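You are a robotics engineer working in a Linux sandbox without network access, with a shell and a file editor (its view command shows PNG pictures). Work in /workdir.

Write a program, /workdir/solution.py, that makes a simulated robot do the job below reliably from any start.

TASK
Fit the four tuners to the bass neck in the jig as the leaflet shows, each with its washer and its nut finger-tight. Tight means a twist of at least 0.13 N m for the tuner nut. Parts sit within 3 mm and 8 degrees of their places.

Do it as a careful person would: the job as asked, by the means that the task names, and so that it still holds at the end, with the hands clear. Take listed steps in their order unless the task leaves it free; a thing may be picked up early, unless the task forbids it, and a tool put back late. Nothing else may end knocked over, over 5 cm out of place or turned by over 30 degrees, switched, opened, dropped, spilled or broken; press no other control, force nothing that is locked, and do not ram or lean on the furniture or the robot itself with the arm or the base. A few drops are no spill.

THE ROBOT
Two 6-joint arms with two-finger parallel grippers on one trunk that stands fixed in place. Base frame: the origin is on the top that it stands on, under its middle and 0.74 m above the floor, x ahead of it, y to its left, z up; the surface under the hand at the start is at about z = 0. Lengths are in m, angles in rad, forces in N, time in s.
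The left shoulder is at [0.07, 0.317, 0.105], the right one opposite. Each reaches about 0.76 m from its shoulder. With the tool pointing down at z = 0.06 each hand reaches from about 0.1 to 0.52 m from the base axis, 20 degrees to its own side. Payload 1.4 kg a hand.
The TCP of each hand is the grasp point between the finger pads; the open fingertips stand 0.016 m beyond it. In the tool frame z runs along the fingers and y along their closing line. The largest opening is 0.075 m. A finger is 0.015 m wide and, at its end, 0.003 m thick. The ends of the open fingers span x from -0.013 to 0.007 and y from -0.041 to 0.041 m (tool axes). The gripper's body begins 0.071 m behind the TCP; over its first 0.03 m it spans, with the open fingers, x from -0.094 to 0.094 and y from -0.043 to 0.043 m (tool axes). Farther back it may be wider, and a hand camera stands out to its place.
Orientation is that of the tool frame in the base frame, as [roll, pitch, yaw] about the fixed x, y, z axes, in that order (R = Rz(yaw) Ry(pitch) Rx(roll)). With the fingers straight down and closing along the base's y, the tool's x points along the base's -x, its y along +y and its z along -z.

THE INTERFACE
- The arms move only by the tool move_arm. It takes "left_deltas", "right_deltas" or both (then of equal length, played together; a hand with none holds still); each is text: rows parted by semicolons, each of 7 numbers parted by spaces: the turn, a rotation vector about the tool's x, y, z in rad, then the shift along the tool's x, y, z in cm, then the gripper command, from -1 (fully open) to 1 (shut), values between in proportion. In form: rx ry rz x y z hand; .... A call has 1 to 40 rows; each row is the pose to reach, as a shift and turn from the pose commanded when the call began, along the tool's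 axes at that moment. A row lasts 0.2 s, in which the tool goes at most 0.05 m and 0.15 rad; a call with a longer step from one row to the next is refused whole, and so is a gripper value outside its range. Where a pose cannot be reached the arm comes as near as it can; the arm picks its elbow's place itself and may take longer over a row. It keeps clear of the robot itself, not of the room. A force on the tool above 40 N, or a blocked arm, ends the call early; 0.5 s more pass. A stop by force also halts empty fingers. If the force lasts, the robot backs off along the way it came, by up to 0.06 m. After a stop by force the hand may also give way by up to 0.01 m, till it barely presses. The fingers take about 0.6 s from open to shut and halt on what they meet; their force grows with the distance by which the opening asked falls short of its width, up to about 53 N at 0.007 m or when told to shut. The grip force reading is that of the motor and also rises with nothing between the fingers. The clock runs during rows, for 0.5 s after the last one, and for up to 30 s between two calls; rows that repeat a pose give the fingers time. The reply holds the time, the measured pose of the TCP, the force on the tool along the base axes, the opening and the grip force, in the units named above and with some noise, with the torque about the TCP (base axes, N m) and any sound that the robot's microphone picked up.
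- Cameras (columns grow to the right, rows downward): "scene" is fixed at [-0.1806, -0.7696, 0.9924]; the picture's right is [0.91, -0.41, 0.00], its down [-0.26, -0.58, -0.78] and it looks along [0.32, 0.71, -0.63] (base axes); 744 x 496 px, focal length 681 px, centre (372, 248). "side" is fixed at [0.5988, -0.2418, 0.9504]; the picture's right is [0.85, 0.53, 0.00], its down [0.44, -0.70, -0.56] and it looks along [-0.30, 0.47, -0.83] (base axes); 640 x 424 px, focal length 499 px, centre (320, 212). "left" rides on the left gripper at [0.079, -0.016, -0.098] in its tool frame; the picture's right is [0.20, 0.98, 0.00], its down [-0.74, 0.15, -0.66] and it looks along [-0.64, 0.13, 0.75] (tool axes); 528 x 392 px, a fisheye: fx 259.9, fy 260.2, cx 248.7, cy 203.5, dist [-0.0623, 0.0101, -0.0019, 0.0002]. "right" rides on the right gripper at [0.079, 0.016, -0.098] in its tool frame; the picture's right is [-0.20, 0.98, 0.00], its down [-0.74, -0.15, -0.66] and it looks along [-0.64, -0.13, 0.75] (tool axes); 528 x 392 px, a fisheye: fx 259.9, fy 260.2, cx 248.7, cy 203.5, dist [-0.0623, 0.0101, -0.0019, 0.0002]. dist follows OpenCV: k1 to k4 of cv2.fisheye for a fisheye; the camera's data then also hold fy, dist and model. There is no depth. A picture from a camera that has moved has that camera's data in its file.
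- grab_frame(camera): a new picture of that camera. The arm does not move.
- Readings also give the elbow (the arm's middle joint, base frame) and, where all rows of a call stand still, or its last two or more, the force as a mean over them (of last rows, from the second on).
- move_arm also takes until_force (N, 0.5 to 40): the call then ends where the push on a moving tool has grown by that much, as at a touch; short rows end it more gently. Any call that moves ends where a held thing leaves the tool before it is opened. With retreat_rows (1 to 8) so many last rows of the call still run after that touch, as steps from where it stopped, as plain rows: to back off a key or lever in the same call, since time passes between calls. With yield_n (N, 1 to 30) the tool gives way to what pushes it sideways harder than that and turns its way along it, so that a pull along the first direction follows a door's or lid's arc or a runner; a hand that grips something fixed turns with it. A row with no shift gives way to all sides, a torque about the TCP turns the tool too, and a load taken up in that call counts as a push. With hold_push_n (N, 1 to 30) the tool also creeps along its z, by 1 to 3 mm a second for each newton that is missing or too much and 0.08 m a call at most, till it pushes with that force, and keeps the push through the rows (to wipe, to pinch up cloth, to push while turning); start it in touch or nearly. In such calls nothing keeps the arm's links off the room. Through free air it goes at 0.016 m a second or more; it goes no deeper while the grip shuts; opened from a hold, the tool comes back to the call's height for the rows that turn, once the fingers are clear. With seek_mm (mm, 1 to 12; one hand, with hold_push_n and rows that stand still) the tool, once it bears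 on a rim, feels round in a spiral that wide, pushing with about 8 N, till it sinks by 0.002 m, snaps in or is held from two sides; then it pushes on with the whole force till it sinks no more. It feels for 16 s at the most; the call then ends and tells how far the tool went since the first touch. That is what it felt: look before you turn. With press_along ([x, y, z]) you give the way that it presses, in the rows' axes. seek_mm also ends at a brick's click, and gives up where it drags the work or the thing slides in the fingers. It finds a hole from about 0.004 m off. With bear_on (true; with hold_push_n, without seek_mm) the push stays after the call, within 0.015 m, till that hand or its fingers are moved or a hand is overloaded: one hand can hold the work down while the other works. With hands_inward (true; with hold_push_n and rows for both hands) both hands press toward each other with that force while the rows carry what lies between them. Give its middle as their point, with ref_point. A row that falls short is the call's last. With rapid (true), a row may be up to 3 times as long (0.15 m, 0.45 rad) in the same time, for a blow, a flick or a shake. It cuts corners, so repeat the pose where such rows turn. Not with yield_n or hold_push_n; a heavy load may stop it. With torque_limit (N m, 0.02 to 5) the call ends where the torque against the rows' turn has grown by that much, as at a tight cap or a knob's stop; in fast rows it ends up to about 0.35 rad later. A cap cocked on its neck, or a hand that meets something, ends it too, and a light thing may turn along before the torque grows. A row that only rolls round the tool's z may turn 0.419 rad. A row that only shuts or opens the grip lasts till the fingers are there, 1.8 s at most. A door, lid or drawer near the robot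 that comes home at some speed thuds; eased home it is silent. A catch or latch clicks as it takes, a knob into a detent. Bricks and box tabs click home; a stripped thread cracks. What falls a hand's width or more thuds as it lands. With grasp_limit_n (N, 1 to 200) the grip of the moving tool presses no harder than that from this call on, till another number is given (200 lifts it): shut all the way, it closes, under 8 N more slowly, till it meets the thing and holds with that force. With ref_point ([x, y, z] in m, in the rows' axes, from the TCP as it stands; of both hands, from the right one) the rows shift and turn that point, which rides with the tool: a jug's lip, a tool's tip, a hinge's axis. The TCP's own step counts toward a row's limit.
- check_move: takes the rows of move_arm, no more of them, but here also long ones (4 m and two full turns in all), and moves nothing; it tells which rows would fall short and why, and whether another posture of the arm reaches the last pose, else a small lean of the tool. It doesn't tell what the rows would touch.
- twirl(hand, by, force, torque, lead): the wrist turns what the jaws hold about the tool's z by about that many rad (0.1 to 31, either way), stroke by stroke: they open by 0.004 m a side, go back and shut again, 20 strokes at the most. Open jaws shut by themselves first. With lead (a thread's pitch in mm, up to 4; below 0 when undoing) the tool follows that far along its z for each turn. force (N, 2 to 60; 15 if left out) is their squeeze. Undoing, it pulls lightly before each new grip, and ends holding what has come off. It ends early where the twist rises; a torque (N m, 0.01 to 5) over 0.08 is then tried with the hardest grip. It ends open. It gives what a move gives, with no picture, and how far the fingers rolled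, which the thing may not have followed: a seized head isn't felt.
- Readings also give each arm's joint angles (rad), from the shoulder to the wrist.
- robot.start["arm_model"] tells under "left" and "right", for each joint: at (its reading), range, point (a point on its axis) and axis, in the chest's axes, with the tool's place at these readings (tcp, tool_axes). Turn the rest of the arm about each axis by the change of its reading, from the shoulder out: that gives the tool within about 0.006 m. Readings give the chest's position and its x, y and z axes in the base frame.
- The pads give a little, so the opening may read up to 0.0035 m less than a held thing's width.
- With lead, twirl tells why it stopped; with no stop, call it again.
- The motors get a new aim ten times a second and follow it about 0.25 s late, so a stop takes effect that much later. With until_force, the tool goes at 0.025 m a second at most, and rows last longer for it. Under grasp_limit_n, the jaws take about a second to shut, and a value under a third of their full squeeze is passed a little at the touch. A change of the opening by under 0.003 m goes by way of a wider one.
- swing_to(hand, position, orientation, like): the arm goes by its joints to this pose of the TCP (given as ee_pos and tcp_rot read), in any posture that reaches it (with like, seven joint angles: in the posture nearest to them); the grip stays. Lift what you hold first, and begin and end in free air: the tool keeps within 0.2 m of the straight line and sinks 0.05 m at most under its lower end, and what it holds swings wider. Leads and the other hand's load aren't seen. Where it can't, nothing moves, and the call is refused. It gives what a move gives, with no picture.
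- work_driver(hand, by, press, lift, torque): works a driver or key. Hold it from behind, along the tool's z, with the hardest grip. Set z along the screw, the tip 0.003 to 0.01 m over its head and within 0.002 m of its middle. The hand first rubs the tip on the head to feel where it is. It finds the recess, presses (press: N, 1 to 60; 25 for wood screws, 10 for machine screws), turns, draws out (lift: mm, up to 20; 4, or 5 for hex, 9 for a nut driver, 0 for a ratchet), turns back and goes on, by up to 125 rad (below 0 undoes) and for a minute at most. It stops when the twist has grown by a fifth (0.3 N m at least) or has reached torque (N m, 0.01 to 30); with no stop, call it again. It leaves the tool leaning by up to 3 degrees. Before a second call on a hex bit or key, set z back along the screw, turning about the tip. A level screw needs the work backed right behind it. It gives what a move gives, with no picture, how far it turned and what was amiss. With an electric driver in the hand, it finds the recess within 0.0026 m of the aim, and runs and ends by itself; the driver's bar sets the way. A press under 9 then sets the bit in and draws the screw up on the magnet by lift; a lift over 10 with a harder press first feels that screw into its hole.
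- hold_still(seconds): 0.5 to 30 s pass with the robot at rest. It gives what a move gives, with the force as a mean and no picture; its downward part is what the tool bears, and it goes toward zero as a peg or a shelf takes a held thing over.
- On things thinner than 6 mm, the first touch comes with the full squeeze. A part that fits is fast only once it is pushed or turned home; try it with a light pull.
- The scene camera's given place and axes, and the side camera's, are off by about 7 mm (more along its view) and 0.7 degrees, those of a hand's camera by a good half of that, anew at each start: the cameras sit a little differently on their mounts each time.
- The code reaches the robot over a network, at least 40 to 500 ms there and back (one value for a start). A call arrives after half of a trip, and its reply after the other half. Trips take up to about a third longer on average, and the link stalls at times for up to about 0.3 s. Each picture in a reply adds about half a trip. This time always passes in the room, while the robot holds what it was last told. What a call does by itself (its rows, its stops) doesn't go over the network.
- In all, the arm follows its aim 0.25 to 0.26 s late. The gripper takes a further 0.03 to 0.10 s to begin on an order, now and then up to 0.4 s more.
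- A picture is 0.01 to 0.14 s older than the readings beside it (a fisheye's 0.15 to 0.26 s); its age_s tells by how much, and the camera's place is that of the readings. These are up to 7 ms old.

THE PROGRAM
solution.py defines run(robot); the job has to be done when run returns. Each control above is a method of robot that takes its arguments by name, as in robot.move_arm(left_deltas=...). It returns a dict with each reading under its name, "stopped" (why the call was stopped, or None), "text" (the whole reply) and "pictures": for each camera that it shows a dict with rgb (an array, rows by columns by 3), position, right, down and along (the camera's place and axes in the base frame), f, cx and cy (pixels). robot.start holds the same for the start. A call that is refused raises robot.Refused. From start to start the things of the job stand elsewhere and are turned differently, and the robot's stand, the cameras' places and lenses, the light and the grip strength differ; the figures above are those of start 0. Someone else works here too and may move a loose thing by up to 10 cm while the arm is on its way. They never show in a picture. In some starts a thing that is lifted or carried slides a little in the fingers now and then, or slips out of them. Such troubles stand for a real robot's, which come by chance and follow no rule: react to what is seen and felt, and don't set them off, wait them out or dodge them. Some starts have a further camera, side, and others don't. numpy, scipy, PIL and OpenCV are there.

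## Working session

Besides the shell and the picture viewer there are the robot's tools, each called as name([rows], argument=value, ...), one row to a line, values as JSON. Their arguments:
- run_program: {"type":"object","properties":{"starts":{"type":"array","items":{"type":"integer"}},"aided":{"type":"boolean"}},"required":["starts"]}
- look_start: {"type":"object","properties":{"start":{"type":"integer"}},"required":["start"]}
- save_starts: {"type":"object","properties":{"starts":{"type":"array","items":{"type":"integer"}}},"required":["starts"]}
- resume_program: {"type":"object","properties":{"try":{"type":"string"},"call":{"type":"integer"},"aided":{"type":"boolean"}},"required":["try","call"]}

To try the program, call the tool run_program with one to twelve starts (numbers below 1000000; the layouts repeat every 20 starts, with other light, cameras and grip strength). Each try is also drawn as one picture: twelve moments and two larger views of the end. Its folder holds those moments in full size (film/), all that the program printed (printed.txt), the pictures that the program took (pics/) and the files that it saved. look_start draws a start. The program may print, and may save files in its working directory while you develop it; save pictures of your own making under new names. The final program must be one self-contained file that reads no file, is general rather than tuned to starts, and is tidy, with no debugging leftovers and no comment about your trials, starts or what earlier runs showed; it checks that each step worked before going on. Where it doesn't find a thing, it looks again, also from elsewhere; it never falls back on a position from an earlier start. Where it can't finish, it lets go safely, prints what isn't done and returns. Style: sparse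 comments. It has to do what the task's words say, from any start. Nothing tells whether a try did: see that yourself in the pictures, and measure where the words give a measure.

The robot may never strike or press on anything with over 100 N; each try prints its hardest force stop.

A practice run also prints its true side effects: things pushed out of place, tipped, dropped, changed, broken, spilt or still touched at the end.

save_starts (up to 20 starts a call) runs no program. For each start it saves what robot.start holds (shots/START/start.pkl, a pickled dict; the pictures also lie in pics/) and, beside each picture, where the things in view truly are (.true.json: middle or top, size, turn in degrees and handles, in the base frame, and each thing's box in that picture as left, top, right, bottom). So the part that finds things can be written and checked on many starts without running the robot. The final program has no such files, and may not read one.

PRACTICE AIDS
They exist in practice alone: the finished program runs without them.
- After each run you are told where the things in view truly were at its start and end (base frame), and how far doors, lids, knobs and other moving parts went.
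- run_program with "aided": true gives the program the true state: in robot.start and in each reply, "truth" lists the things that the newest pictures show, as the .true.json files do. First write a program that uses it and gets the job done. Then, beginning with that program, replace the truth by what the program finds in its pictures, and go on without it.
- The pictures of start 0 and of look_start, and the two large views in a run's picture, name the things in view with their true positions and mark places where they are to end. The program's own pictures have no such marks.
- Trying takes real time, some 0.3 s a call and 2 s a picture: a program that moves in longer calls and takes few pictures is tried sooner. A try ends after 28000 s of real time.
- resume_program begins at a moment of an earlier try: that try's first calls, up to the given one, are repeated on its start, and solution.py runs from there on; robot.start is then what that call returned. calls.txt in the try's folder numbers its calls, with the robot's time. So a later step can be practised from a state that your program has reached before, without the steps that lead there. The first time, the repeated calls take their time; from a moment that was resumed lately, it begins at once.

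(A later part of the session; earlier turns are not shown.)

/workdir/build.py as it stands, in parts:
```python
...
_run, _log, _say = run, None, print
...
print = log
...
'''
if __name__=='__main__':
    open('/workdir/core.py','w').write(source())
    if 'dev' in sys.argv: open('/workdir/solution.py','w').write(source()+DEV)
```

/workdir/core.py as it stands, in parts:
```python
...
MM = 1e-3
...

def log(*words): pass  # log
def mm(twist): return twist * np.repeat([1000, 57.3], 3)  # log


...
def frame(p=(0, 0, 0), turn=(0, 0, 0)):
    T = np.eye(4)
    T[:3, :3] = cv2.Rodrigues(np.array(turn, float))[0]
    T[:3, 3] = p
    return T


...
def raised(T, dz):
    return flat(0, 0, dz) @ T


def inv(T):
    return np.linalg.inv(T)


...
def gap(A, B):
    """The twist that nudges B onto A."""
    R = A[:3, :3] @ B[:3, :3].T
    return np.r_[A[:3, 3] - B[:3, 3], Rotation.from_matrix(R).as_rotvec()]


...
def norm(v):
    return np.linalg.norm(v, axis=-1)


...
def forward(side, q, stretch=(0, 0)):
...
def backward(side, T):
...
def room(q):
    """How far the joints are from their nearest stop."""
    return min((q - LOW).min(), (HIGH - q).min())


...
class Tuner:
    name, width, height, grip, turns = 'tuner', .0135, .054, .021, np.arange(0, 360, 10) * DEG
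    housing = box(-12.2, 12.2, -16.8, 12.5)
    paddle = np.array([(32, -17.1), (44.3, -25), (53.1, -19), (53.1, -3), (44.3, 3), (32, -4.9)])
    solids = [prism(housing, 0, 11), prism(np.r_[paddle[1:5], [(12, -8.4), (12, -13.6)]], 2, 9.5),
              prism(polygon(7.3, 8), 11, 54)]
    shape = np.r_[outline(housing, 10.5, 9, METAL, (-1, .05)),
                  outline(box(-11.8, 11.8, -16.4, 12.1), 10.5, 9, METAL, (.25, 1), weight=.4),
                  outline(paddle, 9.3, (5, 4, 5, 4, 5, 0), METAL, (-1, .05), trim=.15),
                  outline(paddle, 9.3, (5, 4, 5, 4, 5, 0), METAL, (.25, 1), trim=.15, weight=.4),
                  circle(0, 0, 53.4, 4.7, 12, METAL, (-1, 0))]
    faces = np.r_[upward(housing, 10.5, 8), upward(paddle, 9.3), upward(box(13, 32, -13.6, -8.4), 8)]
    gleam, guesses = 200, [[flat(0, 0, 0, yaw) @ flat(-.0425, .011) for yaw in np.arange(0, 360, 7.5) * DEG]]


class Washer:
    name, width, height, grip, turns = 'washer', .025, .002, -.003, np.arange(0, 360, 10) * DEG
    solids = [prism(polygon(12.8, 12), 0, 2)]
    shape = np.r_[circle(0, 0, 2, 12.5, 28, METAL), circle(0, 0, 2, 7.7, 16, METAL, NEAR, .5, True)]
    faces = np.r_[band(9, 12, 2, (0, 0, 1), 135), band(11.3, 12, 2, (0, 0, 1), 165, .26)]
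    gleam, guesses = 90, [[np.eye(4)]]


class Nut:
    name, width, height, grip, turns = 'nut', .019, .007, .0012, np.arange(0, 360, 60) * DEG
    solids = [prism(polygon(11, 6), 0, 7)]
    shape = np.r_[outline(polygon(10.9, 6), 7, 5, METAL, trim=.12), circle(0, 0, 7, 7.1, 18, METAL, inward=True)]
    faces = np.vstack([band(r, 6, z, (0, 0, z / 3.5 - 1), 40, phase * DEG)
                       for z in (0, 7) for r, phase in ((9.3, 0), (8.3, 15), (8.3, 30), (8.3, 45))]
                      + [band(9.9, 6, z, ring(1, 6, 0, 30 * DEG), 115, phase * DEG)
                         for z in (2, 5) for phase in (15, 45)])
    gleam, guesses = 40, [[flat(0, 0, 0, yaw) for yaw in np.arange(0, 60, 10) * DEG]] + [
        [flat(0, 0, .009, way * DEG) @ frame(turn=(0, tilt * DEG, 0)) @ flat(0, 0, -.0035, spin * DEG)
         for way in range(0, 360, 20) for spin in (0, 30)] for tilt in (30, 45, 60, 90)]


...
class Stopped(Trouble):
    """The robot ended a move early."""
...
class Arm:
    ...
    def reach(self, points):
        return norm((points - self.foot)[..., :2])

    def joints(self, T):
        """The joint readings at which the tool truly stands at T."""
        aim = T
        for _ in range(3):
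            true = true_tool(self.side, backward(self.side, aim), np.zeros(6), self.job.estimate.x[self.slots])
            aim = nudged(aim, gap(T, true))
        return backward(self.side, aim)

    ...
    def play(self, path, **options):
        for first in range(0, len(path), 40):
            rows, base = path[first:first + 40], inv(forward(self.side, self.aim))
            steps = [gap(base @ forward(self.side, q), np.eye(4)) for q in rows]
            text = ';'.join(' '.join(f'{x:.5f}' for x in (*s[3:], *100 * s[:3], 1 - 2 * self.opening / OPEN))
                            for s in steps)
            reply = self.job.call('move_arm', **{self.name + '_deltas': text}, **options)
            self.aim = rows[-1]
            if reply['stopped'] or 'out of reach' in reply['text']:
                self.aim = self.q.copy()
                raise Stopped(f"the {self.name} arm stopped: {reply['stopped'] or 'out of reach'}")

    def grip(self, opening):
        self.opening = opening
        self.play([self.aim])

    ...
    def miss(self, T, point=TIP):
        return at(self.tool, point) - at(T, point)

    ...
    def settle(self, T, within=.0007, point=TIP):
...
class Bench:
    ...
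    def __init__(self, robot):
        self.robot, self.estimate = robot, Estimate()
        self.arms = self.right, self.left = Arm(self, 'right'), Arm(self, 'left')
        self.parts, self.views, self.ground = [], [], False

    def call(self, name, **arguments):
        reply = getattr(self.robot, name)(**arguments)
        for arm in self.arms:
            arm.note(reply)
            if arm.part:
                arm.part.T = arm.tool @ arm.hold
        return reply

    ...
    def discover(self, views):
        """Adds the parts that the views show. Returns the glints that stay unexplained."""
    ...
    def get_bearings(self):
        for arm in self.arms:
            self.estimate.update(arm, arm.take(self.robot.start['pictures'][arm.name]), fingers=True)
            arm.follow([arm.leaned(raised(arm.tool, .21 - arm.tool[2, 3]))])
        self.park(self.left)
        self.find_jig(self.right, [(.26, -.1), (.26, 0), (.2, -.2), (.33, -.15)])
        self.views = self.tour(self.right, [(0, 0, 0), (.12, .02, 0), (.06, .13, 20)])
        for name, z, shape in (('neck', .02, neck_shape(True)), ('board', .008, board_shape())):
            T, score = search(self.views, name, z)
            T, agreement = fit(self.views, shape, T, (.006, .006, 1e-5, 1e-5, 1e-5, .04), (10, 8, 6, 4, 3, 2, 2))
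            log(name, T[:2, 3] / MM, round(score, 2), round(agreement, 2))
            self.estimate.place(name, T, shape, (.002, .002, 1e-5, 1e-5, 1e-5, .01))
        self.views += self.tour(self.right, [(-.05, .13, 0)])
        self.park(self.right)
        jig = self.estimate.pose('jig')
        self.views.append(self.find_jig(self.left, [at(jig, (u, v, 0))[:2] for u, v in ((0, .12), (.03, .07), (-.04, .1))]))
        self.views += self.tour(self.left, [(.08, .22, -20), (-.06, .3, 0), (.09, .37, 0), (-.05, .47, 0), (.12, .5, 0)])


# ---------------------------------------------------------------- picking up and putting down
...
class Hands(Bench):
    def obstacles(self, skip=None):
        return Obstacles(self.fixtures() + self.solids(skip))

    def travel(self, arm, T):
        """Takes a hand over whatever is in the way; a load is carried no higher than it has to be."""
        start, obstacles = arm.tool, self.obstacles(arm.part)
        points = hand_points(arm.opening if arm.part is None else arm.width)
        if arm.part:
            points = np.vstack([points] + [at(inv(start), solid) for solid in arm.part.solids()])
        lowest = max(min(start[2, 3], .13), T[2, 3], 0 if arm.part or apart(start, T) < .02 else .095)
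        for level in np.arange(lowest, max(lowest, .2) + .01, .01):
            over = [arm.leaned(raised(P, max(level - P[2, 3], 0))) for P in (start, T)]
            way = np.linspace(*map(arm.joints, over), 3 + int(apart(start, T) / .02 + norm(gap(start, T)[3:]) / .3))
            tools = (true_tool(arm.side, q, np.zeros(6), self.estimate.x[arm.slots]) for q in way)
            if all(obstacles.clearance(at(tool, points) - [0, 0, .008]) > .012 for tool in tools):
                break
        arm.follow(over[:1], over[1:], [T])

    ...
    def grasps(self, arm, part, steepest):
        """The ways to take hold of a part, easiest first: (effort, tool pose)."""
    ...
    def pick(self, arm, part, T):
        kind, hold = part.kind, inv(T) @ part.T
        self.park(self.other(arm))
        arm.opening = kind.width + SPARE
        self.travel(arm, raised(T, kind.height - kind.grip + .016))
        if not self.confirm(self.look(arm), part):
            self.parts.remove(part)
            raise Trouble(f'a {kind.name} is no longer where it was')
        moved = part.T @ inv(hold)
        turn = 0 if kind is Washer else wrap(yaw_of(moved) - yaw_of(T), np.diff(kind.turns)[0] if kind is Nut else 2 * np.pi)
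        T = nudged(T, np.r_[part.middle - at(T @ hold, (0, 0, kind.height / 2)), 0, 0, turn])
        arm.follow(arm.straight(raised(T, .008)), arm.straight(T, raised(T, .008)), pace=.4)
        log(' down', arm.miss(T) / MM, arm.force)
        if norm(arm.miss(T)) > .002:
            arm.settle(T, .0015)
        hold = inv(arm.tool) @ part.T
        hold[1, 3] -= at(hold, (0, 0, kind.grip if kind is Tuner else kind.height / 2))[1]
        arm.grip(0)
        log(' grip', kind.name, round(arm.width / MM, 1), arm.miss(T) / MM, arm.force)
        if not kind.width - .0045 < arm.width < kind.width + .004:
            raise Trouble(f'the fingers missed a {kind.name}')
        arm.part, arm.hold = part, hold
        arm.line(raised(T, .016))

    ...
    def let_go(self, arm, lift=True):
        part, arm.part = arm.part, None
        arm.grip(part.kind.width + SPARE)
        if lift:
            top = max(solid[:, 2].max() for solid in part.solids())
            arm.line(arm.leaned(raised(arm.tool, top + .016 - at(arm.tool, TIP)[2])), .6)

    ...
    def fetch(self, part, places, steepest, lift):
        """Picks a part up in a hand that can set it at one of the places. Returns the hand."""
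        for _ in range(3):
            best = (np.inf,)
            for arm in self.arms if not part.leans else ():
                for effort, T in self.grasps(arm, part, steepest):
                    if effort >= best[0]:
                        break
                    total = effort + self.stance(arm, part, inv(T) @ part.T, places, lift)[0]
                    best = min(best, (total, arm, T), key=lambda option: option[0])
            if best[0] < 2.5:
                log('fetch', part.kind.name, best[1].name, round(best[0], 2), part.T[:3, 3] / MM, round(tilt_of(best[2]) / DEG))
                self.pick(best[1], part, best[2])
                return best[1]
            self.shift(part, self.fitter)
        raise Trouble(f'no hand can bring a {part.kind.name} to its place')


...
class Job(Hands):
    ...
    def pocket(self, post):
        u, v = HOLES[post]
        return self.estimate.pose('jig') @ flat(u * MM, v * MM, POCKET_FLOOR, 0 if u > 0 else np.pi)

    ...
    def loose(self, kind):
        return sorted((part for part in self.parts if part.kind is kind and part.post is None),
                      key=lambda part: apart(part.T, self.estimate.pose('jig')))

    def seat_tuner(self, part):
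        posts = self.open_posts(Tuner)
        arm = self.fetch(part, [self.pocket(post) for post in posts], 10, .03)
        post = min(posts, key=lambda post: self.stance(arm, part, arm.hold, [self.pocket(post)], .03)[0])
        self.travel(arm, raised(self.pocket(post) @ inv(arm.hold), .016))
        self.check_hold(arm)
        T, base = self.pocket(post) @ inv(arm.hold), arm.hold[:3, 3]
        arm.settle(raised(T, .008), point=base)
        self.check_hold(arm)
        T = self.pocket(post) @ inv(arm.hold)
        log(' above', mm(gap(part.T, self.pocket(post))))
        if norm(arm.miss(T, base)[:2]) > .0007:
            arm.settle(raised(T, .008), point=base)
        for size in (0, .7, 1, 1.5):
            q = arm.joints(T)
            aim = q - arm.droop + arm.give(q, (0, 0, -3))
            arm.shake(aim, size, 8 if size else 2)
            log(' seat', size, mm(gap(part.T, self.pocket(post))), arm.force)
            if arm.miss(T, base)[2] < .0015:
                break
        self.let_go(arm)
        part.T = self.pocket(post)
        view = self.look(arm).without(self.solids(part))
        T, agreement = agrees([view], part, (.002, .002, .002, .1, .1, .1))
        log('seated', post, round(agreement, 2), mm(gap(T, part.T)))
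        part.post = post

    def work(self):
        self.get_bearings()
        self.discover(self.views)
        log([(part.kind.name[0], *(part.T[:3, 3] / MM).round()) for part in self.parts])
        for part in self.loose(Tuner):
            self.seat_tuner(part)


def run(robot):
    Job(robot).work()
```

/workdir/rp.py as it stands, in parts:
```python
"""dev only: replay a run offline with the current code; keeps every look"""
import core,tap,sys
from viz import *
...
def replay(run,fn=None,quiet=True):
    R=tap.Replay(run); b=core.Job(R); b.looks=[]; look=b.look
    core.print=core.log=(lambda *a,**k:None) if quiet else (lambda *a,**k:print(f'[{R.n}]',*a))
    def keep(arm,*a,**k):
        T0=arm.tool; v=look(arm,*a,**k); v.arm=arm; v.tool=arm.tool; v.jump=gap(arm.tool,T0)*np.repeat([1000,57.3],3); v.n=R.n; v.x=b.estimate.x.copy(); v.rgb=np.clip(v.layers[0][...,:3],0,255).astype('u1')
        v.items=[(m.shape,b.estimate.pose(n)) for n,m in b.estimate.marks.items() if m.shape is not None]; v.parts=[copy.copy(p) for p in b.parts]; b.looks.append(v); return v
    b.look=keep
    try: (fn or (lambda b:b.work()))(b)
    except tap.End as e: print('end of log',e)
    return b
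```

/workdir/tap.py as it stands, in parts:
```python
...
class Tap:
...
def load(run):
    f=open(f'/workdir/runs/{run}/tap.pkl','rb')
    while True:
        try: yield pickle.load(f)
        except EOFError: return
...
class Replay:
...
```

```bash
cd /workdir && tail -n +15 runs/009_start0/log.txt | cut -c1-120 | tr -s ' '; for s in 7 15; do echo == $s; tail -n +16 runs/009_start$s/log.txt | grep -v '^    \|^  File' | cut -c1-120| tr -s ' '; done; python -c "
import tap
for s in (7,15): print(list(tap.load(f'009_start{s}'))[-1][2]['text'][:500])"
```

```text
[25 40] look left {'board', 'neck'} [-0.3 0.4 0.7 -0. -0. 0. ]
[25 40] [('w', 341.0, 162.0, 15.0), ('w', 338.0, 202.0, 15.0), ('w', 335.0, 243.0, 15.0), ('w', 332.0, 283.0, 15.0), ('t
[25 40] fetch tuner left 0.09 [343.4 364.2 -0. ] 0
[27 47] look left {'jig', 'board', 'neck'} [ 0.1 -0.6 -0.5 -0.1 0.1 -0.1]
[27 47] confirm tuner 0.93 [-0. -0.3 0. -0. 0. 0.3]
[28 50] down [0.8 2.1 0.9] [ 0.4 -0.3 1. ]
[29 53] settle [-0.5 1.2 0.2] [-1.2 2.6 0.5 1.3 -0.1 1.1]
[30 54] grip tuner 12.3 [-0.4 0.9 0.1] [1.1 0. 0.1]
[33 60] look left {'jig', 'board', 'neck'} [-0.4 -0.3 0.1 0. 0. -0.1]
[33 60] hold 0.93 [-0. 0.1 -0.4 0.5 -0. 1.5] 12.3
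[34 64] settle [-0.4 -0.2 -1.9] [-0.7 4.3 1.3 -0. -0.1 1.2]
[35 67] settle [-0.2 0.5 -1.5] [-0.3 6.4 0.9 0.2 0.8 0.4]
[36 71] settle [ 0.7 -0.1 -0.6] [-0.2 6.5 1.3 -1.1 1.4 0.8]
[37 71] look left {'jig', 'board', 'neck'} [ 0. -0.2 -0.3 -0. 0. 0.1]
[37 71] hold 0.93 [ 0.3 0.1 -0.3 0.2 0.1 -0.2] 12.3
[37 71] above [ 0.7 0. 7.6 -0.2 0.1 0.4]
[38 74] settle [ 1.7 -0.4 -0.9] [-0.5 7. 1.6 -3.7 2.1 2. ]
[39 78] settle [1. 1.5 0.1] [-1.3 6.1 2.4 -3.9 2.8 1.9]
[40 82] settle [0.3 0.5 0.6] [-1.2 5.2 2.3 -3.3 3.6 2.8]
[41 83] seat 0 [ 2.1 -0.7 3.6 -0.3 -0.5 0.1] [ 1.2 -1.3 4.4]
[42 86] seat 0.7 [ 1.4 -1.5 4.1 -0.4 -0.5 -0.2] [ 0.4 -0.4 3.8]
[43 89] seat 1 [ 1.7 -1.1 4. -0.6 -0.3 -0.2] [ 1.5 -1.3 3.5]
[44 91] seat 1.5 [ 1.3 -1.3 3.9 -0.5 -0.6 0. ] [ 0.1 -0.3 3.7]
[47 94] look left {'jig', 'board', 'neck'} [ 0.4 -0.4 0.1 -0. -0.1 0. ]
[47 94] seated 2 0.96 [ 0.3 -1.5 1.3 -1.9 1.9 2.2]
[47 94] fetch tuner left 0.17 [316.4 439.1 -0. ] 0
[49 99] look left {'jig', 'neck'} [ 0.6 -0.4 -0.4 -0. -0. -0.1]
[49 99] confirm tuner 0.81 [-0.2 -0.3 -0. 0. 0. 0.2]
[50 101] down [ 0.8 -0.5 2.7] [-0.1 0.2 0.9]
[51 105] settle [ 0.8 -2.9 1.8] [ 0.6 3.2 2.2 -1.4 1.7 2.5]
[52 108] settle [ 1.6 -0.1 0.7] [ 1. 3.1 0.9 -1.8 0.9 0.9]
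[53 112] settle [-0.6 -0.6 0.1] [ 0.6 1.9 2.3 -2.1 -0.1 -0.2]
[54 113] grip tuner 12.6 [-0.4 -1.1 0.1] [-1.2 -0.8 -0.5]
[57 122] look left {'jig'} [ 0.4 0.5 -0.2 0. 0. 0.1]
[57 122] hold 0.82 [ 1.4 0.1 -0.1 0.8 -2. 0.9] 12.6
[58 126] settle [ 1.1 -1.4 -0.3] [-0.3 2.9 0.7 -3.2 -1.3 0.4]
[59 130] settle [-0.2 1.3 -1.3] [-0.7 3.1 2.5 -3.7 -1.9 0.4]
[60 133] settle [ 0.6 -0.9 -0.9] [-0.9 5.4 0.4 -3.6 -2.3 0.7]
[61 133] look left {'jig'} [-0.7 -0.5 -0. -0. 0. -0.1]
[61 133] hold 0.78 [-0.1 -0. -0.1 0. -0.7 0.4] 12.6
[61 133] above [ 0.1 -1. 7.3 -0.6 0.4 -0.2]
[62 137] settle [-0.3 0.7 -0.5] [-0.7 5.7 0.7 -2.7 -2.4 -1. ]
[63 140] settle [ 0.8 -0.3 -0.1] [-1.2 6.6 -0.6 -2.3 -3. -1.4]
[64 144] settle [-0.3 1.6 -2.1] [-0.9 7.3 1.9 -3.1 -2.2 -1.9]
[65 146] seat 0 [ 1.2 -0.6 2.4 -0.3 0.1 0.1] [ 0.7 -1.9 4.6]
[66 148] seat 0.7 [ 0.9 -0.9 3. -0.3 -0.2 0.2] [ 1.1 -2.9 4.2]
[67 151] seat 1 [ 1.2 -0.5 2.9 -0.3 -0.3 0.3] [ 0.4 -1.6 4.5]
[68 154] seat 1.5 [ 0.1 -1. 3.1 -0.1 -0.6 0. ] [-0.1 -0.6 3.3]
[71 157] look left {'jig', 'neck'} [-0.2 -0.4 0. -0.1 0.1 -0. ]
[71 157] seated 1 0.71 [ 1.6 -0.1 -0.5 0.3 -4.1 0.6]
[71 157] fetch tuner left 0.12 [125.4 480. -0. ] 0
[73 165] look left set() [0. 0. 0. 0. 0. 0.]
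[73 165] confirm tuner 0.93 [ 1.5 -0.1 0. -0. 0. -0.7]
[74 168] down [ 1.1 -0.1 0.8] [ 0.3 -0.5 0. ]
[75 168] grip tuner 12.6 [ 1. -0.2 0.6] [-0.4 -0.5 1.7]
[78 178] look left {'jig', 'board', 'neck'} [-0.1 0.2 -0.1 0. 0. 0. ]
[78 178] hold 0.68 [ 0.1 0.1 -0. 0.1 -1.2 0.4] 12.6
[79 182] settle [ 1.3 -0.5 1.9] [-1.5 5.9 0.2 -2.3 -2.4 -2.5]
[80 186] settle [ 1.5 -0.5 -0.1] [-2. 5.7 0.3 -4.1 -2.4 -2.4]
[81 189] settle [ 0.5 1. -0.6] [-1.9 6.2 0.7 -4.1 -1.3 -0.8]
[82 189] look left {'jig', 'board', 'neck'} [-0.2 -0.2 0. -0. 0. -0. ]
[82 189] hold 0.71 [-0.2 -0. -0.1 0.2 -0.9 0.4] 12.6
[82 189] above [ 0.4 0.5 7.8 -0.8 0.2 -0.1]
[83 191] seat 0 [ 0. -2.8 3. -0.8 -0.2 -0.2] [0.1 0.9 3.4]
[84 194] seat 0.7 [ 1.9 -1.4 3.4 -0.7 -0.3 0.2] [-0.7 1. 3.1]
[85 196] seat 1 [ 1.2 -2. 3.4 -0.7 -0.4 0. ] [-0.7 0.8 3.6]
[86 199] seat 1.5 [ 1.2 -1.9 3.4 -0.6 -0.4 0. ] [-0.9 1.3 2.1]
[89 202] look left {'jig', 'board', 'neck'} [ 0.1 -0.3 0. -0.1 -0. -0. ]
[89 202] seated 3 0.63 [ 1.4 0. 0.1 1. -1.2 0.3]
[89 202] fetch tuner left 0.84 [400.5 593.1 0. ] 0
[91 208] look left {'jig', 'board', 'neck'} [ 0.3 1. -0.3 0. -0. 0.1]
[91 208] confirm tuner 0.87 [-0.1 -0. -0. 0. 0. -0. ]
[92 211] down [-0.8 -2.1 -4. ] [1.8 2.1 0.4]
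[93 214] settle [ 0.2 -0.9 -0.4] [-1.2 6.5 0.6 -3.6 -1.2 0.3]
[94 216] grip tuner 12.5 [-0.5 -1.6 0.1] [-0.2 -0.5 -0.1]
[97 223] look left {'jig', 'board', 'neck'} [-0.1 -0. 0.2 -0. -0. 0. ]
[97 223] hold 0.76 [ 0.3 0.2 0. 0.1 -0.3 -0.4] 12.5
[98 227] settle [0.2 0.4 0.1] [-0.9 5.2 2.1 -4.7 -0.3 1.1]
[99 227] look left {'jig', 'board', 'neck'} [-0.2 -0.3 -0.1 -0. -0. -0. ]
[99 227] hold 0.77 [ 0.1 0.1 0. 0. -0.2 -0. ] 12.5
[99 227] above [ 0.5 0.3 8.1 -0.2 -0.3 0.3]
[100 228] seat 0 [ 2. -1.2 3. -0.3 -0.5 0.2] [ 0.1 -0.7 3.8]
[101 231] seat 0.7 [ 0.8 -0.3 0. 0.2 -0.1 0.1] [ 0.6 -0.4 2.2]
[104 234] look left {'jig', 'board', 'neck'} [ 0.1 -0.2 0.1 -0. -0. -0. ]
[104 234] seated 0 0.82 [ 0.5 0.4 0.1 -1.3 0.4 -0.3]
[104 234] END
== 7
[26 47] [('w', 330.0, -33.0, 15.0), ('w', 333.0, 7.0, 15.0), ('w', 336.0, 47.0, 15.0), ('w', 339.0, 88.0, 15.0), ('t', 3
[26 47] fetch tuner left 1.49 [341.5 185.4 -0. ] 0
[28 54] look left {'board', 'jig', 'neck'} [ 0.7 0.2 -0.6 0. 0. 0.1]
[28 54] confirm tuner 0.81 [ 0.7 0.2 0. -0. 0. -0.4]
[29 57] down [-0.2 -0.2 1.5] [0.4 0.2 0.9]
[30 58] grip tuner 12.3 [-0.6 0. 0.6] [0.8 0.2 2.7]
[32 64] Traceback (most recent call last):
<run_path>.Stopped: the left arm stopped: out of reach

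== 15
[26 42] [('w', 329.0, -61.0, 15.0), ('w', 327.0, -21.0, 15.0), ('w', 326.0, 20.0, 15.0), ('w', 325.0, 60.0, 15.0), ('t',
[26 42] fetch tuner left 1.24 [335.9 125.7 -0. ] 0
[28 49] look left {'jig', 'board', 'neck'} [ 0.1 0. -0.1 -0. 0. 0. ]
[28 49] confirm tuner 0.89 [ 0.3 -0.3 0. 0. 0. 0.4]
[29 51] down [ 0.9 -1. 2.5] [-0.2 -0.5 0.4]
[30 55] settle [ 0. -0.5 1. ] [ 0.4 0.4 1.8 -0.4 0.3 0. ]
[31 56] grip tuner 12.4 [ 0. -0.7 1. ] [0.2 0.1 1.1]
[34 64] look left {'jig'} [ 0.8 -1. 0.2 -0.2 0. -0.1]
[34 64] hold 0.0 [ 1.2 -0.3 0.2 0. -0.9 -0.6] 12.4
[35 68] settle [-3. 0.5 -2.2] [ 1.1 2.6 0.5 2.2 -1.3 -1. ]
[36 72] settle [-1.5 0.7 -0.5] [ 1.3 2.4 1.5 3.1 -1.4 -2. ]
[37 76] settle [ 0.4 0.9 -3.9] [ 0.6 3.9 4.4 0.5 -2.2 -0.8]
[38 76] look left {'jig'} [-0.4 -0.6 -0.1 -0.1 0. -0.1]
[38 76] hold 0.0 [ 1.1 -0.3 0.2 -0. -0.8 -0.5] 12.4
[38 76] above [-0.4 0.4 4.3 0.2 0.3 0.2]
[39 78] seat 0 [-2.4 0.5 -1.8 0.3 0.5 0. ] [ 0.4 -2.4 3.7]
[42 81] look left {'jig'} [ 0.1 0.1 -0.5 0.1 -0.1 0. ]
[42 81] seated 3 0.57 [-0.3 0.6 -1.1 -1.1 0.7 0.7]
[42 81] fetch tuner left 1.38 [318.6 190. -0. ] 0
[44 90] look left {'board', 'neck'} [-0.4 -0.7 -0.7 -0. 0.1 -0.1]
[44 90] confirm tuner 0.9 [-0.4 -0.5 0. -0. -0. 1. ]
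[45 93] down [ 2.9 -0.6 2.3] [ 0. -0.1 0.4]
[46 97] settle [2.2 0.4 0.7] [ 0.3 3.1 3.5 -1.5 -1.4 -2.1]
[47 100] settle [ 0.6 -0. 0.7] [ 0.6 2.7 2.4 -0.9 -0.1 -1.3]
[48 101] grip tuner 12.5 [ 0.5 -0.5 0.7] [-1.4 0.3 0.1]
[50 108] Traceback (most recent call last):
<run_path>.Stopped: the left arm stopped: out of reach

time_s: 64.1
left_ee_pos: [0.2833, -0.188, 0.0771]
left_tcp_rot: [-2.876, 0.176, 3.016]
left_force: [-4.2, 7.9, -3.9]
left_torque: [-0.05, -0.03, 0.02]
left_width: 0.0123
left_grip_force: 56.7
left_joint angles: [1.072, 1.002, 0.0, 0.545, 1.278, 1.555, 0.923]
left_elbow: [0.1752, 0.0878, 0.2446]
left hand out of reach, approached as far as the arm can: row 15 (row 15: the arm would meet the other arm; short by 0.004 m and 0.0 rad)
right_ee_pos: [0.339, -0.271, 0.1997]
right_tcp_rot: [3.089, 0.16
time_s: 107.8
left_ee_pos: [0.2724, -0.1856, 0.0668]
left_tcp_rot: [-3.047, -0.066, -2.417]
left_force: [-3.3, 7.4, -3.2]
left_torque: [-0.16, -0.05, -0.01]
left_width: 0.0125
left_grip_force: 57.7
left_joint angles: [1.065, 1.051, 0.0, 0.492, 1.491, 1.527, 1.792]
left_elbow: [0.1822, 0.0827, 0.2374]
left hand out of reach, approached as far as the arm can: row 20 (row 20: joint 4 at its end (1 is at the shoulder); short by 0.004 m and 0.035 rad)
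right_ee_pos: [0.3189, -0.3077, 0.1963]
right_tcp
```

```bash
cd /workdir && cat >> tap.py <<'E'
import glob,io
def dump(job,G,name):
    class P(pickle.Pickler):
        def persistent_id(s,o):
            if o is job.robot: return '@robot'
            if isinstance(o,type) and G.get(o.__name__) is o and o.__module__==G['__name__']: return o.__name__
    with open(name,'wb') as f: P(f,4).dump(job)
def undump(name,G,robot):
    class U(pickle.Unpickler):
        def persistent_load(s,k): return robot if k=='@robot' else G[k]
    return U(open(name,'rb')).load()
def checkpoint_for(t,st):
    c=sorted(glob.glob(f'/workdir/runs/*_start{st}/ck_{t:.1f}.pkl')); return c[-1]
E
python - <<'E'
s=open('/workdir/build.py').read()
a=s.index('def run(robot):\n    global'); b=s.index("'''\nif __name__")
s=s[:a]+'''def mark(job, what):
    job.call('hold_still', seconds=.5)
    tap.dump(job, globals(), f'ck_{_tap.t:.1f}.pkl')
    log('MARK', what)
def run(robot):
    global _tap, _log
    import os
    _tap, _log = tap.Tap(robot), open('log.txt', 'w')
    try:
        if _tap.t > 1:
            name = tap.checkpoint_for(_tap.t, os.getcwd().split('start')[-1])
            open('from.txt', 'w').write(name)
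            tap.undump(name, globals(), _tap).work()
        else:
            _run(_tap)
        log('END')
    except Exception:
        log(traceback.format_exc())
'''+s[b:]
open('/workdir/build.py','w').write(s)
s=open('/workdir/src/a_geo.py').read()
s=s.replace("def log(*words): pass  # log\n","def log(*words): pass  # log\ndef mark(job, what): pass  # log\n")
open('/workdir/src/a_geo.py','w').write(s)
s=open('/workdir/rp.py').read()
s=s.replace("R=tap.Replay(run); b=core.Job(R);","R=tap.Replay(run); src=f'/workdir/runs/{run}/from.txt'; b=tap.undump(open(src).read(),vars(core),R) if os.path.exists(src) else core.Job(R); core.mark=lambda j,w:j.call('hold_still',seconds=.5);").replace("import core,tap,sys","import core,tap,sys,os")
open('/workdir/rp.py','w').write(s)

s=open('/workdir/src/d_arm.py').read()
s=s.replace('''    def grip(self''','''    def anchor(self):
        """Makes the robot's aim known again, after a call that has moved it."""
        T = forward(self.side, self.aim)
        self.job.call('swing_to', hand=self.name, position=T[:3, 3].tolist(),
                      orientation=Rotation.from_matrix(T[:3, :3]).as_euler('xyz').tolist())

    def grip(self''')
s=s.replace('''                raise Stopped(f"the {self.name} arm stopped: {reply['stopped'] or 'out of reach'}")
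''','''                log(reply['text'])
                raise Stopped(f"the {self.name} arm stopped: {reply['stopped'] or 'out of reach'}")
        return reply
''')
open('/workdir/src/d_arm.py','w').write(s)

s=open('/workdir/src/e_bench.py').read()
s=s.replace("self.parts, self.views, self.ground = [], [], False","self.parts, self.ground = [], False").replace("self.views","views")
s=s.replace("(.12, .5, 0)])\n","(.12, .5, 0)])\n        self.glints = self.discover(views)\n")
open('/workdir/src/e_bench.py','w').write(s)

s=open('/workdir/src/f_hands.py').read()
s=s.replace("for arm in self.arms if not part.leans else ():\n                for effort, T in self.grasps(arm, part, steepest):","for arm in self.arms:\n                near = arm is self.fitter or arm.reach(places[0][:3, 3]) < .38\n                for effort, T in self.grasps(arm, part, steepest) if near and not part.leans else ():")
s=s.replace("        if norm(arm.miss(T)) > .002:\n            arm.settle(T, .0015)","        if norm(arm.miss(T)) > kind.leeway:\n            arm.settle(T, kind.leeway)")
s=s.replace('''        lowest = max(min(''','''        assert room(arm.joints(T)) > 0  # log
        lowest = max(min(''')
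s=s.replace('''            if all(obstacles.clearance''','''            if min(map(room, way)) > .03 and all(obstacles.clearance''')
open('/workdir/src/f_hands.py','w').write(s)
s=open('/workdir/src/b_wparts.py').read()
s=s.replace("    name, width, height, grip, turns = 'tuner', .0135, .054, .021, ","    name, width, height, grip, leeway = 'tuner', .0135, .054, .021, .003\n    turns = ")
s=s.replace("    name, width, height, grip, turns = 'washer', .025, .002, -.003, ","    name, width, height, grip, leeway = 'washer', .025, .002, -.003, .0016\n    turns = ")
s=s.replace("    name, width, height, grip, turns = 'nut', .019, .007, .0012, ","    name, width, height, grip, leeway = 'nut', .019, .007, .0012, .0016\n    turns = ")
open('/workdir/src/b_wparts.py','w').write(s)

s=open('/workdir/src/g_job.py').read()
a=s.index("        T, base = self.pocket(post)"); b=s.index("        part.T = self.pocket(post)\n")
s=s[:a]+'''        T, base = self.pocket(post) @ inv(arm.hold), arm.hold[:3, 3]
        arm.settle(raised(T, .006), .0015, base)
        log(' above', mm(gap(part.T, self.pocket(post))))
        reply = arm.play([arm.aim] * 2, hold_push_n=6, seek_mm=4)
        log(' seek', mm(gap(part.T, self.pocket(post))), arm.force, reply['text'].split('\\n')[9:-12])
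        arm.aim = arm.q - arm.droop
        log(self.robot.check_move(**{arm.name + '_deltas': '0 0 0 0 0 0 1'})['text'])
        self.let_go(arm)
        log(' lifted', (arm.q - arm.aim) / MM)
        arm.anchor()
        log(' anchored', (arm.q - arm.aim) / MM)
'''+s[b:]
a=s.index("        self.get_bearings()")
s=s[:a]+'''        if not self.parts:
            self.get_bearings()
        for part in self.loose(Tuner):
            mark(self, 'tuner')
            self.seat_tuner(part)
        mark(self, 'tuners done')


def run(robot):
    Job(robot).work()
'''
open('/workdir/src/g_job.py','w').write(s)
E
python build.py dev; python - <<'E'
from core import *; import tap
np.set_printoptions(precision=1,suppress=True,legacy='1.25')
for st in (0,15):
  L=list(tap.load(f'009_start{st}')); rd=lambda r,h:frame(r[h+'_ee_pos'],Rotation.from_euler('xyz',r[h+'_tcp_rot']).as_rotvec()); C=rd(L[0][2],'left'); out=[]
  for n,k,r in L[1:]:
    if 'left_deltas' in k:
        R=np.array([x.split() for x in k['left_deltas'].split(';')],float); C=C@frame(R[-1,3:6]/100,R[-1,:3])
        if len(R)==15 and abs(R[:,3:6]).max()<1.5: out.append(np.r_[(backward(-1,rd(r,'left'))-backward(-1,C))*1000,R[-1,6]>.9])
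  out=np.array(out); o=out[out[:,6]>0]; print(len(o),o.mean(0),o.std(0)); o=out[out[:,6]==0]; print(len(o),o.mean(0),o.std(0))
E
```

```text
16 [-1.2  6.1  1.4 -3.6 -0.2  0.3  1. ] [0.9 2.  2.5 2.1 2.7 2.3 0. ]
5 [ 0.4  2.8  0.9 -0.7 -1.   0.7  0. ] [2.  2.5 2.  2.5 0.5 2.  0. ]
3 [ 1.1  4.6  3.5  2.3 -2.9 -1.7  1. ] [1.1 1.9 4.2 4.1 1.  2.  0. ]
3 [ 0.6  0.7  1.8 -1.8  0.7 -1.4  0. ] [0.6 1.9 0.7 1.9 0.8 2.  0. ]
```

run_program(starts=[7,15,16])

```text
start 7: the program ran to its end; ended at 58 s after 29 calls; force stops 0; side effects: none; picture: runs/010_start7/film.png
truly, at the start (base frame, m): bass neck middle [0.466, -0.03, 0.016], turned -89.0 degrees; bass tuner middle [0.407, 0.374, 0.027], turned 24.0 degrees; tuner washer middle [0.338, 0.075, 0.016], turned 90.0 degrees; bass tuner middle [0.352, 0.239, 0.027], turned -99.0 degrees; tuner washer middle [0.338, 0.035, 0.016], turned 90.0 degrees; bass tuner middle [0.355, 0.171, 0.027], turned -76.0 degrees; tuner washer middle [0.338, -0.005, 0.016], turned 90.0 degrees; bass tuner middle [0.311, 0.351, 0.027], turned 159.0 degrees; tuner washer middle [0.338, -0.045, 0.016], turned 90.0 degrees; tuner nut middle [0.25, 0.149, 0.014], turned -68.0 degrees; tuner nut middle [0.237, 0.192, 0.014], turned 78.0 degrees; tuner nut middle [0.371, -0.11, 0.004], turned 42.0 degrees; tuner nut middle [0.29, -0.048, 0.004], turned 113.0 degrees; scrap tray middle [0.392, -0.395, 0.016], turned -90.0 degrees; blown tube middle [0.247, -0.405, 0.052], turned -90.0 degrees; tube rest middle [0.247, -0.405, 0.01], turned -90.0 degrees
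truly, at the end (base frame, m): bass neck middle [0.466, -0.03, 0.016], turned -89.0 degrees; bass tuner middle [0.407, 0.374, 0.027], turned 24.0 degrees; tuner washer middle [0.338, 0.075, 0.016], turned 90.0 degrees; bass tuner middle [0.352, 0.239, 0.027], turned -99.0 degrees; tuner washer middle [0.338, 0.035, 0.016], turned 90.0 degrees; bass tuner middle [0.322, 0.132, 0.027], turned -79.0 degrees; tuner washer middle [0.338, -0.005, 0.016], turned 90.0 degrees; bass tuner middle [0.311, 0.351, 0.027], turned 159.0 degrees; tuner washer middle [0.338, -0.045, 0.016], turned 90.0 degrees; tuner nut middle [0.25, 0.149, 0.014], turned -68.0 degrees; tuner nut middle [0.237, 0.192, 0.014], turned 78.0 degrees; tuner nut middle [0.371, -0.11, 0.004], turned 42.0 degrees; tuner nut middle [0.29, -0.048, 0.004], turned 113.0 degrees; peg board middle [0.357, 0.015, 0.01], turned -90.0 degrees; blown tube middle [0.247, -0.405, 0.052], turned -90.0 degrees; scrap tray middle [0.392, -0.395, 0.016], turned -90.0 degrees

start 15: the program ran to its end; ended at 327 s after 131 calls; force stops 0; side effects: none; picture: runs/010_start15/film.png
truly, at the start (base frame, m): bass neck middle [0.474, -0.014, 0.016], turned -91.0 degrees; bass tuner middle [0.359, 0.351, 0.027], turned -46.0 degrees; tuner washer middle [0.338, 0.075, 0.016], turned 90.0 degrees; bass tuner middle [0.36, 0.269, 0.027], turned -113.0 degrees; tuner washer middle [0.338, 0.035, 0.016], turned 90.0 degrees; bass tuner middle [0.356, 0.195, 0.027], turned -96.0 degrees; tuner washer middle [0.338, -0.005, 0.016], turned 90.0 degrees; bass tuner middle [0.371, 0.132, 0.027], turned -93.0 degrees; tuner washer middle [0.338, -0.045, 0.016], turned 90.0 degrees; tuner nut middle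 [0.239, 0.338, 0.004], turned 162.0 degrees; tuner nut middle [0.349, -0.152, 0.004], turned -62.0 degrees; tuner nut middle [0.275, 0.181, 0.014], turned 37.0 degrees; tuner nut middle [0.337, -0.103, 0.004], turned 86.0 degrees; scrap tray middle [0.392, -0.395, 0.016], turned -90.0 degrees; blown tube middle [0.247, -0.405, 0.052], turned -90.0 degrees; tube rest middle [0.247, -0.405, 0.01], turned -90.0 degrees
truly, at the end (base frame, m): bass neck middle [0.474, -0.014, 0.016], turned -91.0 degrees; bass tuner middle [0.301, -0.196, 0.039], turned -89.0 degrees; tuner washer middle [0.338, 0.075, 0.016], turned 90.0 degrees; bass tuner middle [0.302, -0.138, 0.039], turned -90.0 degrees; tuner washer middle [0.338, 0.035, 0.016], turned 90.0 degrees; bass tuner middle [0.213, -0.149, 0.039], turned 92.0 degrees; tuner washer middle [0.338, -0.005, 0.016], turned 90.0 degrees; bass tuner middle [0.213, -0.207, 0.039], turned 91.0 degrees; tuner washer middle [0.338, -0.045, 0.016], turned 90.0 degrees; tuner nut middle [0.239, 0.338, 0.004], turned 162.0 degrees; tuner nut middle [0.349, -0.152, 0.004], turned -62.0 degrees; tuner nut middle [0.275, 0.181, 0.014], turned 37.0 degrees; tuner nut middle [0.337, -0.103, 0.004], turned 86.0 degrees; blown tube middle [0.247, -0.405, 0.052], turned -90.0 degrees; tube rest middle [0.247, -0.405, 0.01], turned -90.0 degrees; peg board middle [0.357, 0.015, 0.01], turned -90.0 degrees

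start 16: the program ran to its end; ended at 349 s after 138 calls; force stops 0; side effects: none; picture: runs/010_start16/film.png
truly, at the start (base frame, m): bass neck middle [0.473, -0.016, 0.016], turned -89.0 degrees; bass tuner middle [0.376, 0.358, 0.027], turned -88.0 degrees; tuner washer middle [0.338, 0.075, 0.016], turned 90.0 degrees; bass tuner middle [0.352, 0.273, 0.027], turned -88.0 degrees; tuner washer middle [0.338, 0.035, 0.016], turned 90.0 degrees; bass tuner middle [0.305, 0.148, 0.027], turned -156.0 degrees; tuner washer middle [0.338, -0.005, 0.016], turned 90.0 degrees; bass tuner middle [0.535, 0.319, 0.027], turned 25.0 degrees; tuner washer middle [0.338, -0.045, 0.016], turned 90.0 degrees; tuner nut middle [0.296, -0.034, 0.004], turned 172.0 degrees; tuner nut middle [0.272, 0.387, 0.004], turned 148.0 degrees; tuner nut middle [0.344, -0.093, 0.004], turned -166.0 degrees; tuner nut middle [0.216, -0.015, 0.004], turned 96.0 degrees; scrap tray middle [0.392, -0.395, 0.016], turned -90.0 degrees; blown tube middle [0.247, -0.405, 0.052], turned -90.0 degrees; tube rest middle [0.247, -0.405, 0.01], turned -90.0 degrees
truly, at the end (base frame, m): bass neck middle [0.473, -0.016, 0.016], turned -89.0 degrees; bass tuner middle [0.301, -0.138, 0.039], turned -90.0 degrees; tuner washer middle [0.338, 0.075, 0.016], turned 90.0 degrees; bass tuner middle [0.212, -0.206, 0.038], turned 89.0 degrees; tuner washer middle [0.338, 0.035, 0.016], turned 90.0 degrees; bass tuner middle [0.212, -0.148, 0.039], turned 85.0 degrees; tuner washer middle [0.338, -0.005, 0.016], turned 90.0 degrees; bass tuner middle [0.302, -0.196, 0.039], turned -89.0 degrees; tuner washer middle [0.338, -0.045, 0.016], turned 90.0 degrees; tuner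 nut middle [0.296, -0.034, 0.004], turned 172.0 degrees; tuner nut middle [0.272, 0.387, 0.004], turned 148.0 degrees; tuner nut middle [0.344, -0.093, 0.004], turned -166.0 degrees; tuner nut middle [0.216, -0.015, 0.004], turned 96.0 degrees; blown tube middle [0.247, -0.405, 0.052], turned -90.0 degrees; tube rest middle [0.247, -0.405, 0.01], turned -90.0 degrees; peg board middle [0.357, 0.015, 0.01], turned -90.0 degrees
```

```bash
cd /workdir; tail -n 22 runs/010_start7/log.txt | grep -v '^    \|^  File' | cut -c1-200| tr -s ' '; for s in 15 16; do echo == $s; grep -h 'above\|seek\|seated\|lifted\|anchored\|shift\|fetch\| hold' runs/010_start$s/log.txt | cut -c1-230| tr -s ' '; done; grep -A3 seek runs/010_start15/log.txt | head -4 | tail -3 | cut -c1-300
```

```text
[29 57] Traceback (most recent call last):
<run_path>.Trouble: a tuner is no longer where it was

== 15
[27 47] shift tuner left [335.8 125.4 -0. ] 0 to [170. 60. 0.]
[37 70] fetch tuner right 0.44 [169.6 59.4 0. ] 0
[45 92] hold 0.48 [-0.6 0.7 -0.1 0. 0.7 -2.2] 12.6
[46 96] above [-0. 1.3 5.3 0.1 -0. 0.3]
[47 114] seek [ 3.1 1. 1.5 0.3 0.5 -0.3] [ 0. -0.1 6.9] ['left_elbow: [0.103, 0.3007, 0.3678]', 'right_ee_pos: [0.2389, -0.2158, 0.0502]']
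[50 116] lifted [ 2.2 4.6 50.8 -50.9 2.2 0.5]
[51 117] anchored [-0.4 3.1 10.5 -8.1 -2.1 -0.1]
[52 117] seated 1 0.15 [ 0.3 0.5 0.1 0.8 -1.3 -1.5]
[53 119] shift tuner left [318.5 190. -0. ] 0 to [170. 60. 0.]
[63 140] fetch tuner right 0.48 [169.2 60.5 0. ] 0
[71 162] hold 0.46 [-0.1 0.5 -0.4 -0.4 -0.4 0.9] 12.7
[72 166] above [ 0.1 0.8 5.1 0.1 -0. 0.2]
[73 183] seek [1.9 1.2 2.9 1. 0.3 0. ] [0.2 0. 6.8] ['left_elbow: [0.1064, 0.2988, 0.3688]', 'right_ee_pos: [0.2397, -0.1584, 0.0519]']
[76 186] lifted [ -1.9 19.4 44.2 -40.1 8.2 1.9]
[77 187] anchored [-1.4 12.5 7.7 -5.1 3.1 1.4]
[78 187] seated 3 0.23 [ 0.5 1.3 0.2 0.5 -0.7 1.8]
[79 189] shift tuner left [323.4 271. -0. ] 0 to [170. 60. 0.]
[89 211] fetch tuner right 0.59 [170.5 60.8 0. ] 0
[97 230] hold 0.78 [-0.9 -0.7 -0.2 -0.1 -0.4 0.7] 12.6
[98 234] above [-0.3 0.3 5.9 -0.1 -0.1 -0. ]
[99 252] seek [ 1.7 0.7 -1. 0.7 -0. -0.3] [0.1 0.7 6.7] ['left_elbow: [0.1051, 0.2964, 0.3688]', 'right_ee_pos: [0.2851, -0.1365, 0.0493]']
[102 255] lifted [ -3.7 25. 40.3 -41.2 -0. -2.7]
[103 256] anchored [ -0.1 7.7 16.6 -14.9 0.6 -2.2]
[104 256] seated 2 0.77 [ 0.9 -0.2 0.4 0.5 0.2 -0.4]
[105 257] shift tuner left [317.7 329.5 0. ] 0 to [170. 60. 0.]
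[115 280] fetch tuner right 0.64 [170.2 60.6 0. ] 0
[123 300] hold 0.68 [-0.9 0.4 -0.4 1.2 -0.3 -0.6] 12.5
[124 304] above [ 0.4 -0.9 5.2 -0.1 0.1 -0. ]
[125 321] seek [ 0.8 0.2 -0.1 1.4 -0.6 -0. ] [0.5 0.1 6.8] ['left_elbow: [0.1054, 0.2969, 0.3701]', 'right_ee_pos: [0.2826, -0.1953, 0.0491]']
[128 324] lifted [ 5.3 32.4 28.7 -28. 9.7 4.9]
[129 325] anchored [ -0.7 9.6 13.2 -11.6 -0.3 1.2]
[130 325] seated 0 0.87 [-0.6 -0.5 0.4 -1.3 0.2 0.6]
== 16
[27 47] shift tuner left [289.5 150.3 -0. ] 0 to [170. 50. 0.]
[36 65] fetch tuner right 0.51 [170.9 49. 0. ] 0
[45 88] hold 0.0 [ 0.3 -0.4 0. -0.3 -0.1 0.6] 12.8
[48 99] above [ 0.8 0.7 15.4 0.5 -0.6 0.1]
[49 116] seek [-0.4 1.1 14.9 0.2 -0.2 0.4] [-0.1 -0.2 7.4] ['left_elbow: [0.1218, 0.2977, 0.3663]', 'right_ee_pos: [0.2382, -0.1629, 0.0653]']
[52 119] lifted [ 0.6 28.6 16.1 -21.3 -1.6 7.9]
[53 120] anchored [ 0.2 13.3 10.2 -5.3 -0.4 5.4]
[54 120] seated 3 0.73 [ 0.5 0.4 -0.7 0.3 0.8 -2.6]
[55 121] shift tuner left [314.8 260.4 0. ] 0 to [170. 50. 0.]
[65 143] fetch tuner right 0.53 [170.2 50.6 0. ] 0
[76 176] hold 0.75 [-0.1 0.4 -0.4 -0.4 1.7 -1.2] 13.2
[77 180] above [-0.8 0.2 4.3 -0.1 -0.1 0.2]
[78 198] seek [ 1.7 -0.4 3. 0.6 -0.7 -0.8] [ 0.2 -0.2 7. ] ['left_elbow: [0.1179, 0.2979, 0.3675]', 'right_ee_pos: [0.2345, -0.2183, 0.0462]']
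[81 201] lifted [ 4.2 14.7 36.9 -22. 1.9 -1.8]
[82 202] anchored [ 1.2 7.7 8.8 -5.6 1.2 -1.6]
[83 202] seated 1 0.21 [ 0.9 0.1 0.2 0.6 0.3 -2.5]
[84 203] shift tuner left [336. 346.5 -0. ] 0 to [170. 50. 0.]
[94 225] fetch tuner right 0.95 [170.5 49.4 0. ] 0
[102 244] hold 0.81 [-1.2 -0.8 -0.1 -0.6 0.1 0.2] 12.6
[103 247] above [-1.1 -0. 3.7 -0.2 0.3 0. ]
[104 265] seek [ 1.3 0.7 -0.8 0.4 -0.5 -0.3] [0.2 0.3 6.6] ['left_elbow: [0.1191, 0.2972, 0.3668]', 'right_ee_pos: [0.285, -0.1396, 0.0499]']
[107 268] lifted [ 2.1 39.3 26.3 -32.7 1.6 0.8]
[108 269] anchored [ 1.6 11. 7.7 -6.7 2. 1.2]
[109 269] seated 2 0.7 [ 0.8 -0.1 -0.1 -0.5 1.1 0.3]
[110 270] shift tuner left [519.5 287. 0. ] 10 to [170. 50. 0.]
[121 298] fetch tuner right 0.73 [170.3 50.3 0. ] 0
[130 323] hold 0.93 [ 0.2 -0.4 -0.1 0.1 0.4 -0.2] 12.4
[131 327] above [ 0. -0.2 3.8 -0. 0.3 -0.1]
[132 344] seek [-0.2 1.6 0. 0.8 -0.8 0.2] [-0.5 1.2 6.8] ['left_elbow: [0.1192, 0.2973, 0.3651]', 'right_ee_pos: [0.2847, -0.1968, 0.0491]']
[135 347] lifted [ 1.2 38.8 24. -26.4 -0.9 3.9]
[136 348] anchored [-0.6 13. 6.4 -1.4 -2. 1.5]
[137 348] seated 0 0.88 [ 0.3 -0.1 0.3 -1.1 -0.5 -0.4]
[48 114] every row is in reach
[50 116]  lifted [  2.2   4.6  50.8 -50.9   2.2   0.5]
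[51 117]  anchored [-0.4  3.1 10.5 -8.1 -2.1 -0.1]
```

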